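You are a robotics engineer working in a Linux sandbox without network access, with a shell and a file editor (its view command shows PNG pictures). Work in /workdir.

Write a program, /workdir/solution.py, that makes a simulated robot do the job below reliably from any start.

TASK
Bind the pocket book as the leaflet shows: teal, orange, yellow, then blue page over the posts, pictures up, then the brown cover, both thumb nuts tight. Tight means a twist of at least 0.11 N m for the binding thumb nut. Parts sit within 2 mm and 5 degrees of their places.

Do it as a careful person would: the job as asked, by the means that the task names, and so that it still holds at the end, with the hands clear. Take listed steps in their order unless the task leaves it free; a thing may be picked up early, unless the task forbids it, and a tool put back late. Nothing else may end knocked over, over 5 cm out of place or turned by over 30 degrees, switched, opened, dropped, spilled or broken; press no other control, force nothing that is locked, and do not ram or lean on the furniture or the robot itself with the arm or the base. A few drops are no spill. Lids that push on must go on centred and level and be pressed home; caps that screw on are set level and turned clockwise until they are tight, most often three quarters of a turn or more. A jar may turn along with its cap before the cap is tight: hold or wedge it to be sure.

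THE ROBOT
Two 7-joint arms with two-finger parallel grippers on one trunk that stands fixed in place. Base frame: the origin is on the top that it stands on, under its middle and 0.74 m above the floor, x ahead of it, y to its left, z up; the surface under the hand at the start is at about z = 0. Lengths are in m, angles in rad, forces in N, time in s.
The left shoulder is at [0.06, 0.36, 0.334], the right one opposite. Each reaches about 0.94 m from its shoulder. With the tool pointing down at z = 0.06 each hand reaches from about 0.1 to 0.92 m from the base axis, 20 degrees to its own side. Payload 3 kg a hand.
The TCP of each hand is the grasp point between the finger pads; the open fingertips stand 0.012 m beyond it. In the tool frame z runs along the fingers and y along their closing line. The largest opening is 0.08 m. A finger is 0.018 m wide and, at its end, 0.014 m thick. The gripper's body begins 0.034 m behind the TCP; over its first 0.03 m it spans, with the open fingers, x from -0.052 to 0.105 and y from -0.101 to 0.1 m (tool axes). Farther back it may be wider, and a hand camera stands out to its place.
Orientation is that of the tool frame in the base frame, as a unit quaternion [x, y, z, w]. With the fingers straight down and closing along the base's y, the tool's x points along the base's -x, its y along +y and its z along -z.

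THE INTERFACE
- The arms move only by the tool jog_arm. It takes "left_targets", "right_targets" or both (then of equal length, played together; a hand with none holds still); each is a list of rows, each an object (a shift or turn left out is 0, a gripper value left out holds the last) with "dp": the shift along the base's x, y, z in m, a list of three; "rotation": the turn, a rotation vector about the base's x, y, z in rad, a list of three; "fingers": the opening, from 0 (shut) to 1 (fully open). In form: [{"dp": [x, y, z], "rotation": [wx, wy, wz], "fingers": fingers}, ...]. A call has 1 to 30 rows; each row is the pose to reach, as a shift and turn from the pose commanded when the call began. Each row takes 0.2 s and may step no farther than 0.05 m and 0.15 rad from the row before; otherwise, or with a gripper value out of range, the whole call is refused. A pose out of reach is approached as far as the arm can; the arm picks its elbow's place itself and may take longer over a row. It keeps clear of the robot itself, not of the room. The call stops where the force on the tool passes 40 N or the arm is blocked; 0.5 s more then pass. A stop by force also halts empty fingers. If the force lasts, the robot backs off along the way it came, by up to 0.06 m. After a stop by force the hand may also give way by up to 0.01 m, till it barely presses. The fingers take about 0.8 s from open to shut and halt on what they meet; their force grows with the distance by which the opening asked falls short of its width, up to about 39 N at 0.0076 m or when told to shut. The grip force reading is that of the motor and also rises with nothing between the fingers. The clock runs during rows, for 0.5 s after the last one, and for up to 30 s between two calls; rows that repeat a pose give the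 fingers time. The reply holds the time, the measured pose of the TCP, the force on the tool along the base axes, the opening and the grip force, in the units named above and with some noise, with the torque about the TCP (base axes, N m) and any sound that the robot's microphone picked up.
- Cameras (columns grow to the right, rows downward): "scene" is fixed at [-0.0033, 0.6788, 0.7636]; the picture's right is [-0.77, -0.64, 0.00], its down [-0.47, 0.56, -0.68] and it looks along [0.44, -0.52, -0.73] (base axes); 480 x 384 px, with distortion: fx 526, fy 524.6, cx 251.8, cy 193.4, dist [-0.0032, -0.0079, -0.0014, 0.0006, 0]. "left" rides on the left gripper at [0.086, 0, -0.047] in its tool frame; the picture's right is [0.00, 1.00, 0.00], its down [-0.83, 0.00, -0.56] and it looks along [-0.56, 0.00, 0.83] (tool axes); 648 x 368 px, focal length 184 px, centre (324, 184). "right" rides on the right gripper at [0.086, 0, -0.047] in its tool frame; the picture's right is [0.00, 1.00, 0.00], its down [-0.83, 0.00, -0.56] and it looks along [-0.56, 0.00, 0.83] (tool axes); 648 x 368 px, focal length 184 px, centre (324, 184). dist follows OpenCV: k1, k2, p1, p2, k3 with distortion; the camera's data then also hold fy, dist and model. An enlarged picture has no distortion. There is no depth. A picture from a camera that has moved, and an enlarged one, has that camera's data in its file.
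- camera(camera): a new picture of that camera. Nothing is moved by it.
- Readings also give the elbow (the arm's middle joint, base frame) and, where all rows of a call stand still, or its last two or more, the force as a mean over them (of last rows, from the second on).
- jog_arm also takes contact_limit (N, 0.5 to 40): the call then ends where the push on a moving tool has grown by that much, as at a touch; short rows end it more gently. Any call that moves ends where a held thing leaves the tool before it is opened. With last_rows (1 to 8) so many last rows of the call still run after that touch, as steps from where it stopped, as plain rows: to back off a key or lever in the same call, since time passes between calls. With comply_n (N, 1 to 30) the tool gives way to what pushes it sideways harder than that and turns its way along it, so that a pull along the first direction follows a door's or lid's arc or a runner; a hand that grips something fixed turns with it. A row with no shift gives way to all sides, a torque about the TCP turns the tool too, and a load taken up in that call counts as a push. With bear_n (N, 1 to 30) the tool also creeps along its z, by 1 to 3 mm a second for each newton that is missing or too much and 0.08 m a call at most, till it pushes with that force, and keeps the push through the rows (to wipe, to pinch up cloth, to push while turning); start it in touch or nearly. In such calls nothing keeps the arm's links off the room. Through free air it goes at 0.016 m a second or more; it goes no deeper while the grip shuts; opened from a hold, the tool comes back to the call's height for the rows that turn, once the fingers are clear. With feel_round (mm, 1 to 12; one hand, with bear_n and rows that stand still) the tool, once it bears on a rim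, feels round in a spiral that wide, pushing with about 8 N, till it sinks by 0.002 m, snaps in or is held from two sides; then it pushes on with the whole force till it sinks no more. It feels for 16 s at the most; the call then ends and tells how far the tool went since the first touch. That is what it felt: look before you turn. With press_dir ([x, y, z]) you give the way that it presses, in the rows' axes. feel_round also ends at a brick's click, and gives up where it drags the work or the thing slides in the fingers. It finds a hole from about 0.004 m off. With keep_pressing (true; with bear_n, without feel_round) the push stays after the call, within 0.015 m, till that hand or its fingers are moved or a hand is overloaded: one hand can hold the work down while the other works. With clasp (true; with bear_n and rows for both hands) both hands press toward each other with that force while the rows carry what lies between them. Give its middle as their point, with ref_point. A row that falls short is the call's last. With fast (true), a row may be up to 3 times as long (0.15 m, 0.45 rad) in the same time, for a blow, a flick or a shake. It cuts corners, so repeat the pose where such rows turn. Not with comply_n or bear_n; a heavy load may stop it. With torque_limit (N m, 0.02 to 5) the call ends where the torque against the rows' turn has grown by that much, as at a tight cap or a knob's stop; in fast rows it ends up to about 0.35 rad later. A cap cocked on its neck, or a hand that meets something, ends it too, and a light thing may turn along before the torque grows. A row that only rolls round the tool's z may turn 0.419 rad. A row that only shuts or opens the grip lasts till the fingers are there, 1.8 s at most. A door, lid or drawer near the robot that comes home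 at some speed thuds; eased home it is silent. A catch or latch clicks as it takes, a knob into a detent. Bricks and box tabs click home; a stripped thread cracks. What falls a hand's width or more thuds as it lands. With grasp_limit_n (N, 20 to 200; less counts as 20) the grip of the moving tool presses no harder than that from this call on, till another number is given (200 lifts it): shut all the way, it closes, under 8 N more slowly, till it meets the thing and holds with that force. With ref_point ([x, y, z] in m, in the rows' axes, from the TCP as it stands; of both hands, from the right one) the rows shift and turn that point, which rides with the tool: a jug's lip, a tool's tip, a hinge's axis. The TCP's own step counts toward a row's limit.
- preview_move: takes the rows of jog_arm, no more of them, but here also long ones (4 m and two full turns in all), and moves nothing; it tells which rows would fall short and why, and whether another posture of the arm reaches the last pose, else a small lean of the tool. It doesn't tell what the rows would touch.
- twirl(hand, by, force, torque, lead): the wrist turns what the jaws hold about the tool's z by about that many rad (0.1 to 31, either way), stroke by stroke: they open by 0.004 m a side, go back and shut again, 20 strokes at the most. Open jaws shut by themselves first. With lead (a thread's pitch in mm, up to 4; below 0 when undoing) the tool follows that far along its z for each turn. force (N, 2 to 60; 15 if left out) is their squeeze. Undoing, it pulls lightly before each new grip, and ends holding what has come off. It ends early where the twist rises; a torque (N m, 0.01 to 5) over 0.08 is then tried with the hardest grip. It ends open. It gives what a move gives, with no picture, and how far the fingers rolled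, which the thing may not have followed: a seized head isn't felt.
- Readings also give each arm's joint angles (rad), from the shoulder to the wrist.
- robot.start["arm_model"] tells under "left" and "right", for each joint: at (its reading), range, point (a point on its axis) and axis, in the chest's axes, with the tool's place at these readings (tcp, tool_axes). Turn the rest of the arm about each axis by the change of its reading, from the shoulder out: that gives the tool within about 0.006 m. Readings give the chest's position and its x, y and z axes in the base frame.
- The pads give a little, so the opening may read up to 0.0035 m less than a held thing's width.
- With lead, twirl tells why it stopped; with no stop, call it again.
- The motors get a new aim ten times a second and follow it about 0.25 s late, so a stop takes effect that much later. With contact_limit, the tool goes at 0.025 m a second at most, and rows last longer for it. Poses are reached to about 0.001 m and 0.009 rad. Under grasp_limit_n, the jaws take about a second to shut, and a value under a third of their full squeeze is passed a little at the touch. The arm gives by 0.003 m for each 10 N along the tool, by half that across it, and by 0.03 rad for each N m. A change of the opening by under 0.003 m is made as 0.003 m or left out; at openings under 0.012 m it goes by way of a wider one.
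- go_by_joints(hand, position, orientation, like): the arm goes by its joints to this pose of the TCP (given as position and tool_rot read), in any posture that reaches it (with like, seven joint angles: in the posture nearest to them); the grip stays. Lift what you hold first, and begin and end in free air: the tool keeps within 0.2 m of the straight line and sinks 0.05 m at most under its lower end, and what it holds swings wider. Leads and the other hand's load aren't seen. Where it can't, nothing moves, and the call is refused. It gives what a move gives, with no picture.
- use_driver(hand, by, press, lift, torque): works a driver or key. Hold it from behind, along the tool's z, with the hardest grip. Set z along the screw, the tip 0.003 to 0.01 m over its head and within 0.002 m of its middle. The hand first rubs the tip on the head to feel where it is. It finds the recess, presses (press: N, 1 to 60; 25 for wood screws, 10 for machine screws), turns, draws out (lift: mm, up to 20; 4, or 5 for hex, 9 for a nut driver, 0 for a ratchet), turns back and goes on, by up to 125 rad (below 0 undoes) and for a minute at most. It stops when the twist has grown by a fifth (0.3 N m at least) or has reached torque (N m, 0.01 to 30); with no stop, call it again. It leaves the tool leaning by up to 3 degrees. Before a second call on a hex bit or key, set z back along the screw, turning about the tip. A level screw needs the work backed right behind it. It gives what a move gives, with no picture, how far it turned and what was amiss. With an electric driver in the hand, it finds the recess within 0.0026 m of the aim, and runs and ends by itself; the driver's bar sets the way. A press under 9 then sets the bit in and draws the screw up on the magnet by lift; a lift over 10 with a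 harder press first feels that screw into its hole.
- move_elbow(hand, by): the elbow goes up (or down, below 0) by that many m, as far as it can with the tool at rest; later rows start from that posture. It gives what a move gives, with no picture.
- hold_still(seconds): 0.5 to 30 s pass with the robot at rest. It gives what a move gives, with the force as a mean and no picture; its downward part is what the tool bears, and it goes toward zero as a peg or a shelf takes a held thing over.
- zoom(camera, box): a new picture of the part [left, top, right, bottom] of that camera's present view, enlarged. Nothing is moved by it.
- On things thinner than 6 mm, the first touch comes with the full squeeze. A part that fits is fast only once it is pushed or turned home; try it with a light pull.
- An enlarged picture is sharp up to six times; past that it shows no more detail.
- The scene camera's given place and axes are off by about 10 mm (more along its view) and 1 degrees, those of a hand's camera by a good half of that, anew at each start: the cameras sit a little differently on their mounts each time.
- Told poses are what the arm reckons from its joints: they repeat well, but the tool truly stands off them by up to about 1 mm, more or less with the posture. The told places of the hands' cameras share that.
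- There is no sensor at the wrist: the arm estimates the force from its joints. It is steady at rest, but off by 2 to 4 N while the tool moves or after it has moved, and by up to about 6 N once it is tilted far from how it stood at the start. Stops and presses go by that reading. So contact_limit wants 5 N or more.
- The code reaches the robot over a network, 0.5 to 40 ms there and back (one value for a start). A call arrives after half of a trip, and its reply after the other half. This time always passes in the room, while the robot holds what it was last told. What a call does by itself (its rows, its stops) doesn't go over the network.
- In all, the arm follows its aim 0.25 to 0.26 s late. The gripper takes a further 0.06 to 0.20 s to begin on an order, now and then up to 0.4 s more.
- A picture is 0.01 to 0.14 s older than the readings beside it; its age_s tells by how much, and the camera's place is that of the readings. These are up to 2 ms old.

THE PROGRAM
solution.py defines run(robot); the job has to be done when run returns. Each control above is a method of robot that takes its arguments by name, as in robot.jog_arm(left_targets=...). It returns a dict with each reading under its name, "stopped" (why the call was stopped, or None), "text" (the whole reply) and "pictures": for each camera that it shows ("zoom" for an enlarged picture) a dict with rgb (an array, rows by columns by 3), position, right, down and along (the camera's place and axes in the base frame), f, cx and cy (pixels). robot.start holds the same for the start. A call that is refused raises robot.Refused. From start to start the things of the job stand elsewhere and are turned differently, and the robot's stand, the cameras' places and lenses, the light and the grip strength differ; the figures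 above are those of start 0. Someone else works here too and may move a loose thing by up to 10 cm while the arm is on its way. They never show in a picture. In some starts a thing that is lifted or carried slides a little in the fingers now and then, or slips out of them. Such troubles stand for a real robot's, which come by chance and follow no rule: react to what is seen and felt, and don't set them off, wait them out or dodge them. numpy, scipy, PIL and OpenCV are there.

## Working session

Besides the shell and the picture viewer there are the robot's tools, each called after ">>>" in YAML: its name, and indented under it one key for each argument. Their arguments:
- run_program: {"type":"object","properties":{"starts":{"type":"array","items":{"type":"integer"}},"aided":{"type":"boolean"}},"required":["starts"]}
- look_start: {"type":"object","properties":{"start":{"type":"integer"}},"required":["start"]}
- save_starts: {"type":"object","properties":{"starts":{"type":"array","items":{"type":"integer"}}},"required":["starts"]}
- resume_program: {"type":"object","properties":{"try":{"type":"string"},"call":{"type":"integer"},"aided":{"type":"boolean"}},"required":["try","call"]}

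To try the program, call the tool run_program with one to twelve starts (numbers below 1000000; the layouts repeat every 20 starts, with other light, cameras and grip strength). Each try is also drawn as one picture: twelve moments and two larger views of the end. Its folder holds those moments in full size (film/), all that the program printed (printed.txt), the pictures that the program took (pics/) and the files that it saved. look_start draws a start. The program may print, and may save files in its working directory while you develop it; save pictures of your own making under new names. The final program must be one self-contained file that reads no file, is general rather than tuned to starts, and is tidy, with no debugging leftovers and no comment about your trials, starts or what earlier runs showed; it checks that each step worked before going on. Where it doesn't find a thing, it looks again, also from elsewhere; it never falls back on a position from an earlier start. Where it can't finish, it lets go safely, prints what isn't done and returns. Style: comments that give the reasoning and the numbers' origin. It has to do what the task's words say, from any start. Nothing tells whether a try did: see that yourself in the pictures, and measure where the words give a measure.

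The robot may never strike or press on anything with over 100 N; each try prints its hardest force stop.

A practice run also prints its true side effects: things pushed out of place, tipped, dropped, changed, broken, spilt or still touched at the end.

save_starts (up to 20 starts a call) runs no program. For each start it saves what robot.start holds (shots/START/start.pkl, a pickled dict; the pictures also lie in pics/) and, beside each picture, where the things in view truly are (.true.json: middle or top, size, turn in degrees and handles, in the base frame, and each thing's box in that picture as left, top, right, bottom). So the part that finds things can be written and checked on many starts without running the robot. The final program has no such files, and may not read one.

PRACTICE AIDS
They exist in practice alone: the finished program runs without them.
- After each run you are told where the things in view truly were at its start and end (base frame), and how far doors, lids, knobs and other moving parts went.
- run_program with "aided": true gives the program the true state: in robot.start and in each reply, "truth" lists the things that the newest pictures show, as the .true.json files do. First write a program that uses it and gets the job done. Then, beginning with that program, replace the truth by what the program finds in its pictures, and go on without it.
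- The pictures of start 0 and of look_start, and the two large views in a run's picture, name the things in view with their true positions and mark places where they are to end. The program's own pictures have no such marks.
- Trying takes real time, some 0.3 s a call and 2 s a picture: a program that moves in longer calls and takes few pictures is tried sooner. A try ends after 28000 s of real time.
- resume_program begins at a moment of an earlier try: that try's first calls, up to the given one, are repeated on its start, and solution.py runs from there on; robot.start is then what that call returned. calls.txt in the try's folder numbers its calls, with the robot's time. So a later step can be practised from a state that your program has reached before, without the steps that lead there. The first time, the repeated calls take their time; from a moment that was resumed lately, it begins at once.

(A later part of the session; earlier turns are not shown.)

View /workdir/runs/049_start169/film.png

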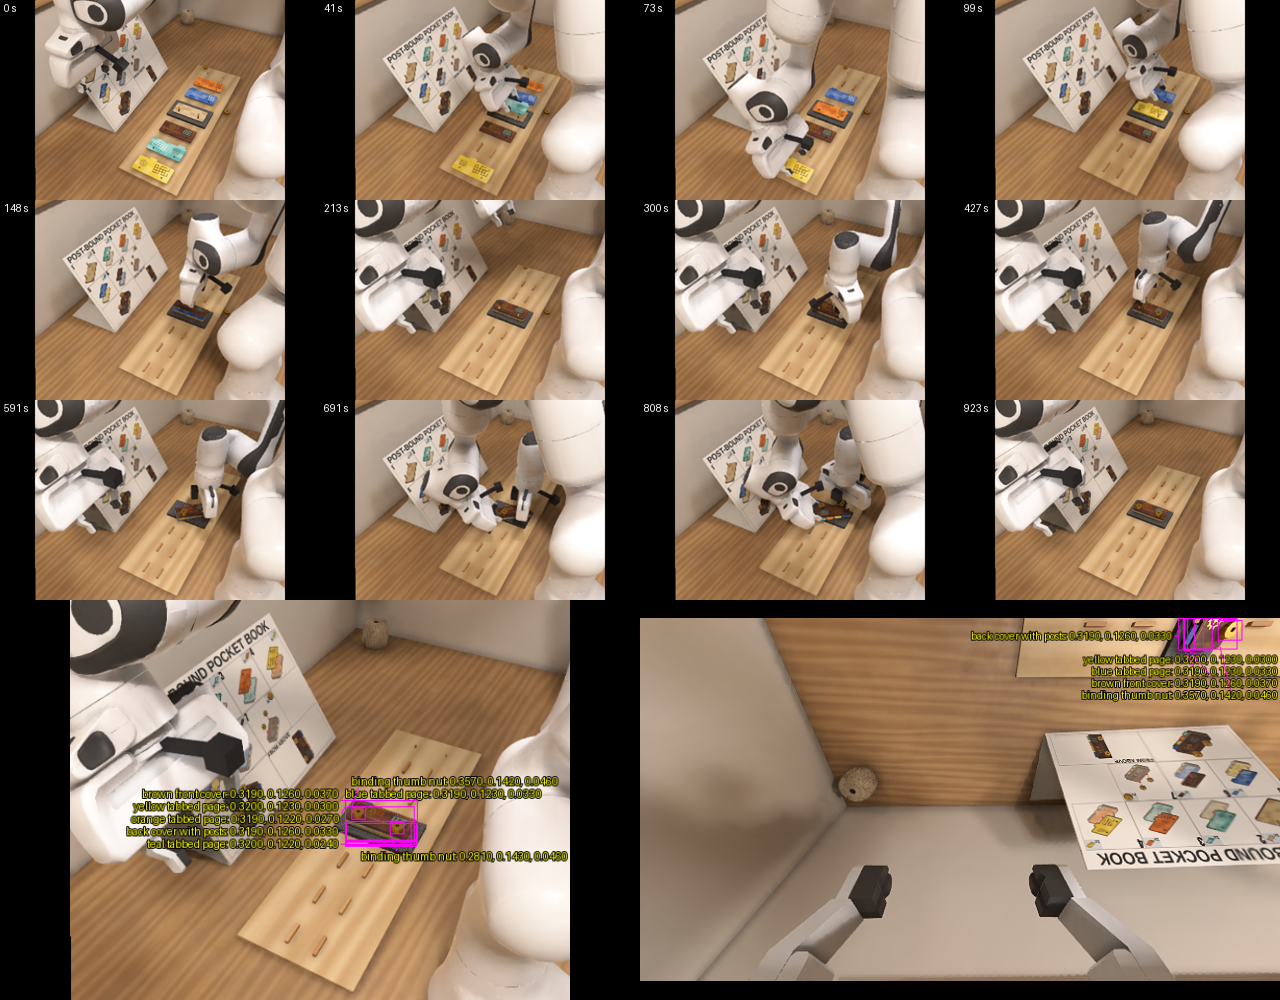

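View /workdir/runs/049_start187/film.png

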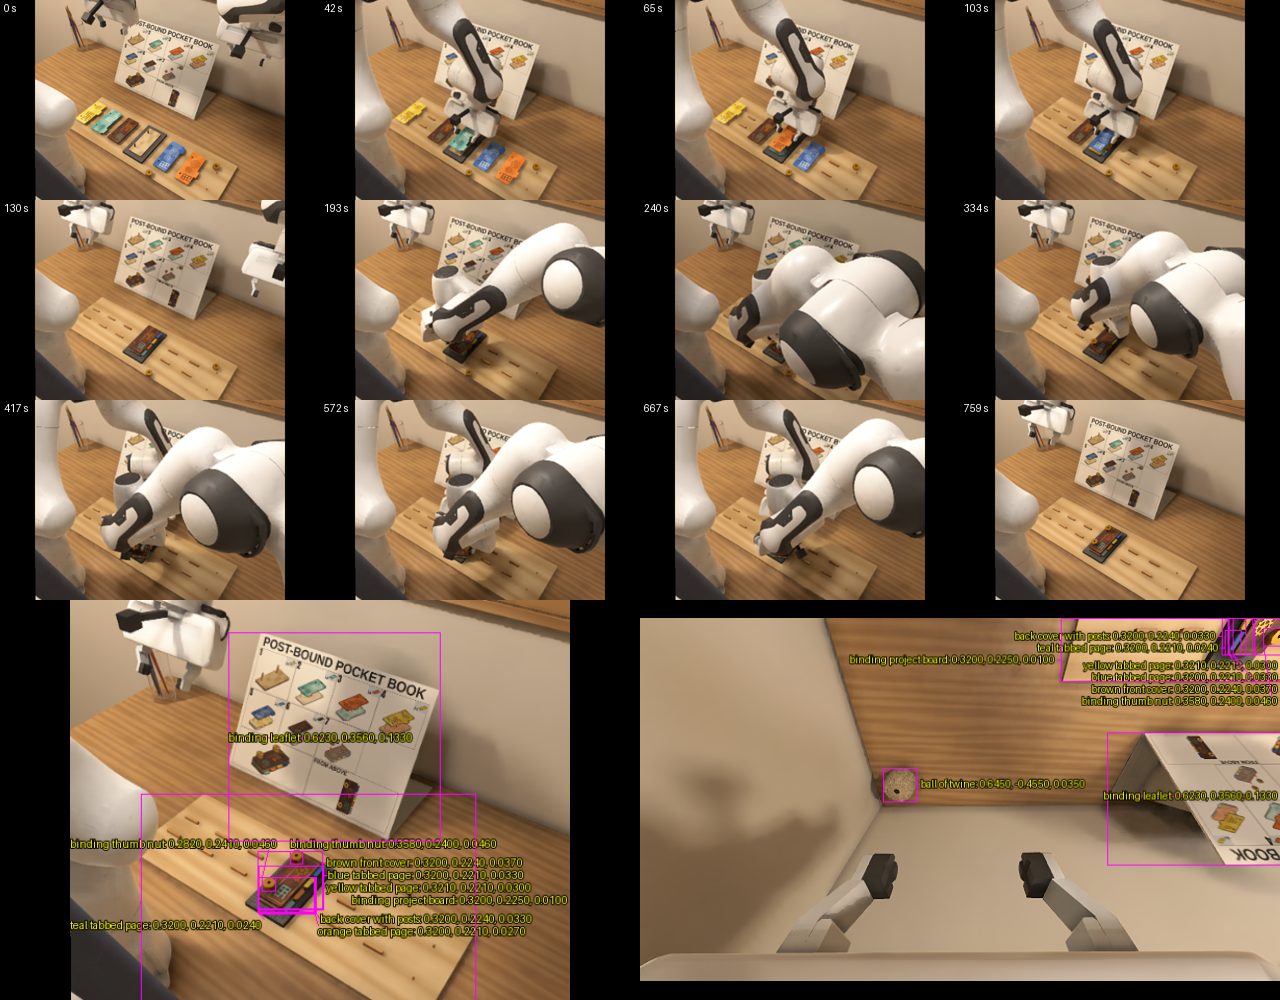

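View /workdir/runs/049_start161/film.png

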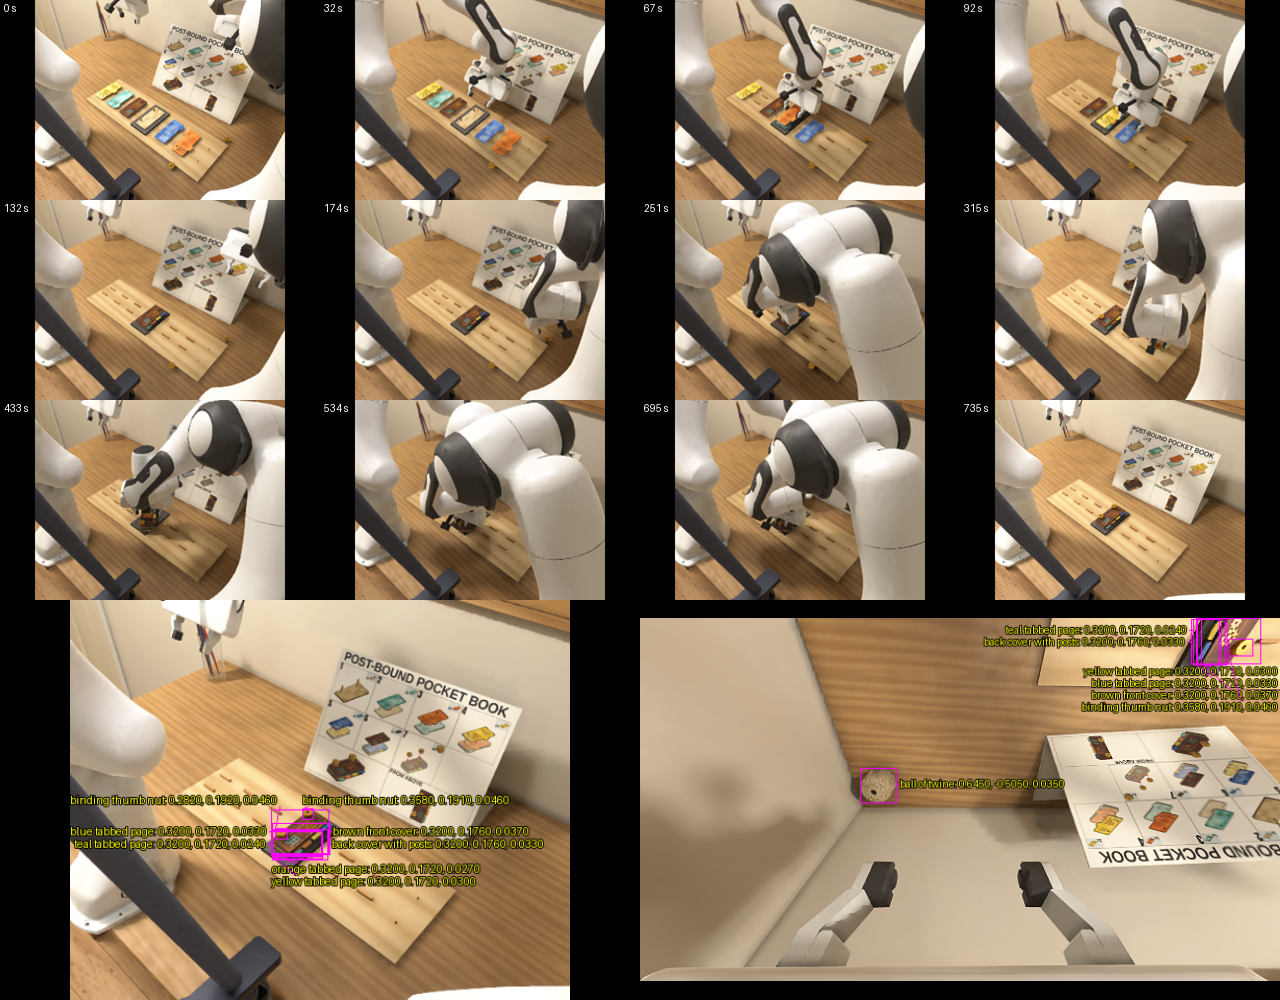

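View /workdir/runs/049_start177/film.png

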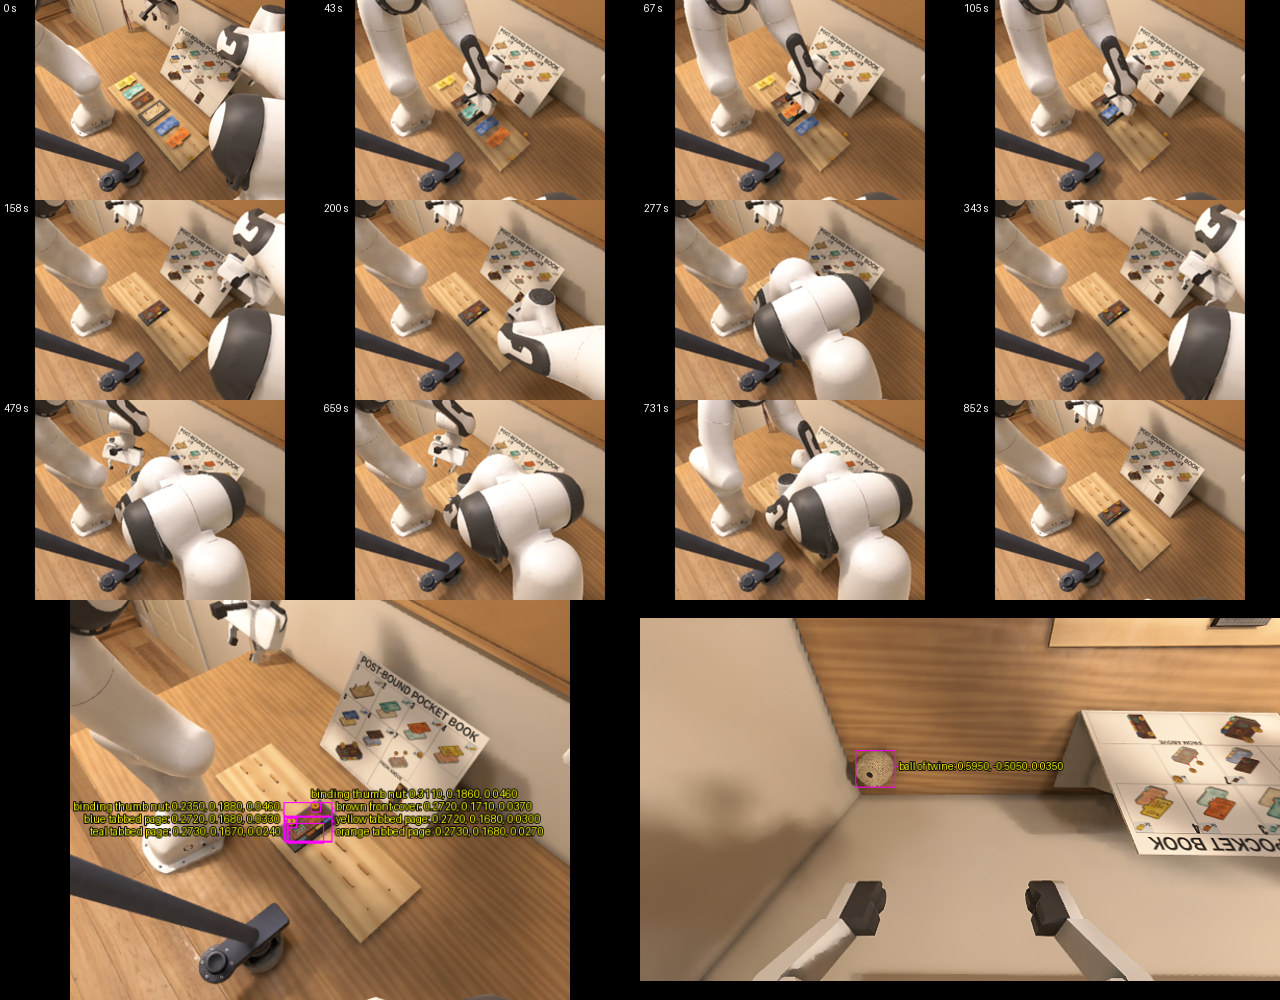

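```bash
cd /workdir; cmp solution.py dev/final_v9.py && echo same; grep -n -i "truth\|\.pkl\|imwrite\|np\.save\|#DEV\|start [0-9]\|earlier run\|trial" solution.py; grep -n "^import\|^from" solution.py; sed -n 1,30p solution.py; for s in 113 114 124; do echo == $s; cat runs/046_start$s/printed.txt | cut -c1-160; done
```

```text
same
16:from collections import namedtuple
17:from functools import lru_cache
18:from itertools import islice, product
20:import cv2
21:import numpy as np
22:from scipy import ndimage
23:from scipy.spatial.transform import Rotation
"""Bind the pocket book: four pages and the cover over two posts, then two thumb nuts.

All things are found with the hands' cameras: first by colour and outline from
above, then to a few tenths of a millimetre by fitting a model's edges to close
pictures. The cameras' mounts are calibrated on the book along the way.

The left hand pinches each sheet by its long edges and threads it. The right
hand puts each nut on its post and runs it down. Then the left hand holds the
book while the right one turns each nut till its pads slip, and at last the book
is slid back to the middle of its mat.

Each step is checked by sight or touch. One that has failed raises a Setback:
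the hand then puts down what it holds, looks anew and tries again.
"""

from collections import namedtuple
from functools import lru_cache
from itertools import islice, product

import cv2
import numpy as np
from scipy import ndimage
from scipy.spatial.transform import Rotation

MM = 0.001
UP = np.array([0.0, 0.0, 1.0])


# ---------------------------------------------------------------- poses

== 113
The pads slip on the nut after 12 strokes.
The pads slip on the nut after 4 strokes.
The pads slip on the nut after 0 strokes.
The book is bound, and both nuts are tight.
== 114
The pads slip on the nut after 11 strokes.
The pads slip on the nut after 8 strokes.
The pads slip on the nut after 0 strokes.
The book is bound, and both nuts are tight.
== 124
Setback: the right hand was stopped: stopped in row 5 (right hand): the held thing left the tool; the commanded pose is now the measured one
The pads slip on the nut after 11 strokes.
The pads slip on the nut after 9 strokes.
The pads slip on the nut after 0 strokes.
The book is bound, and both nuts are tight.
```

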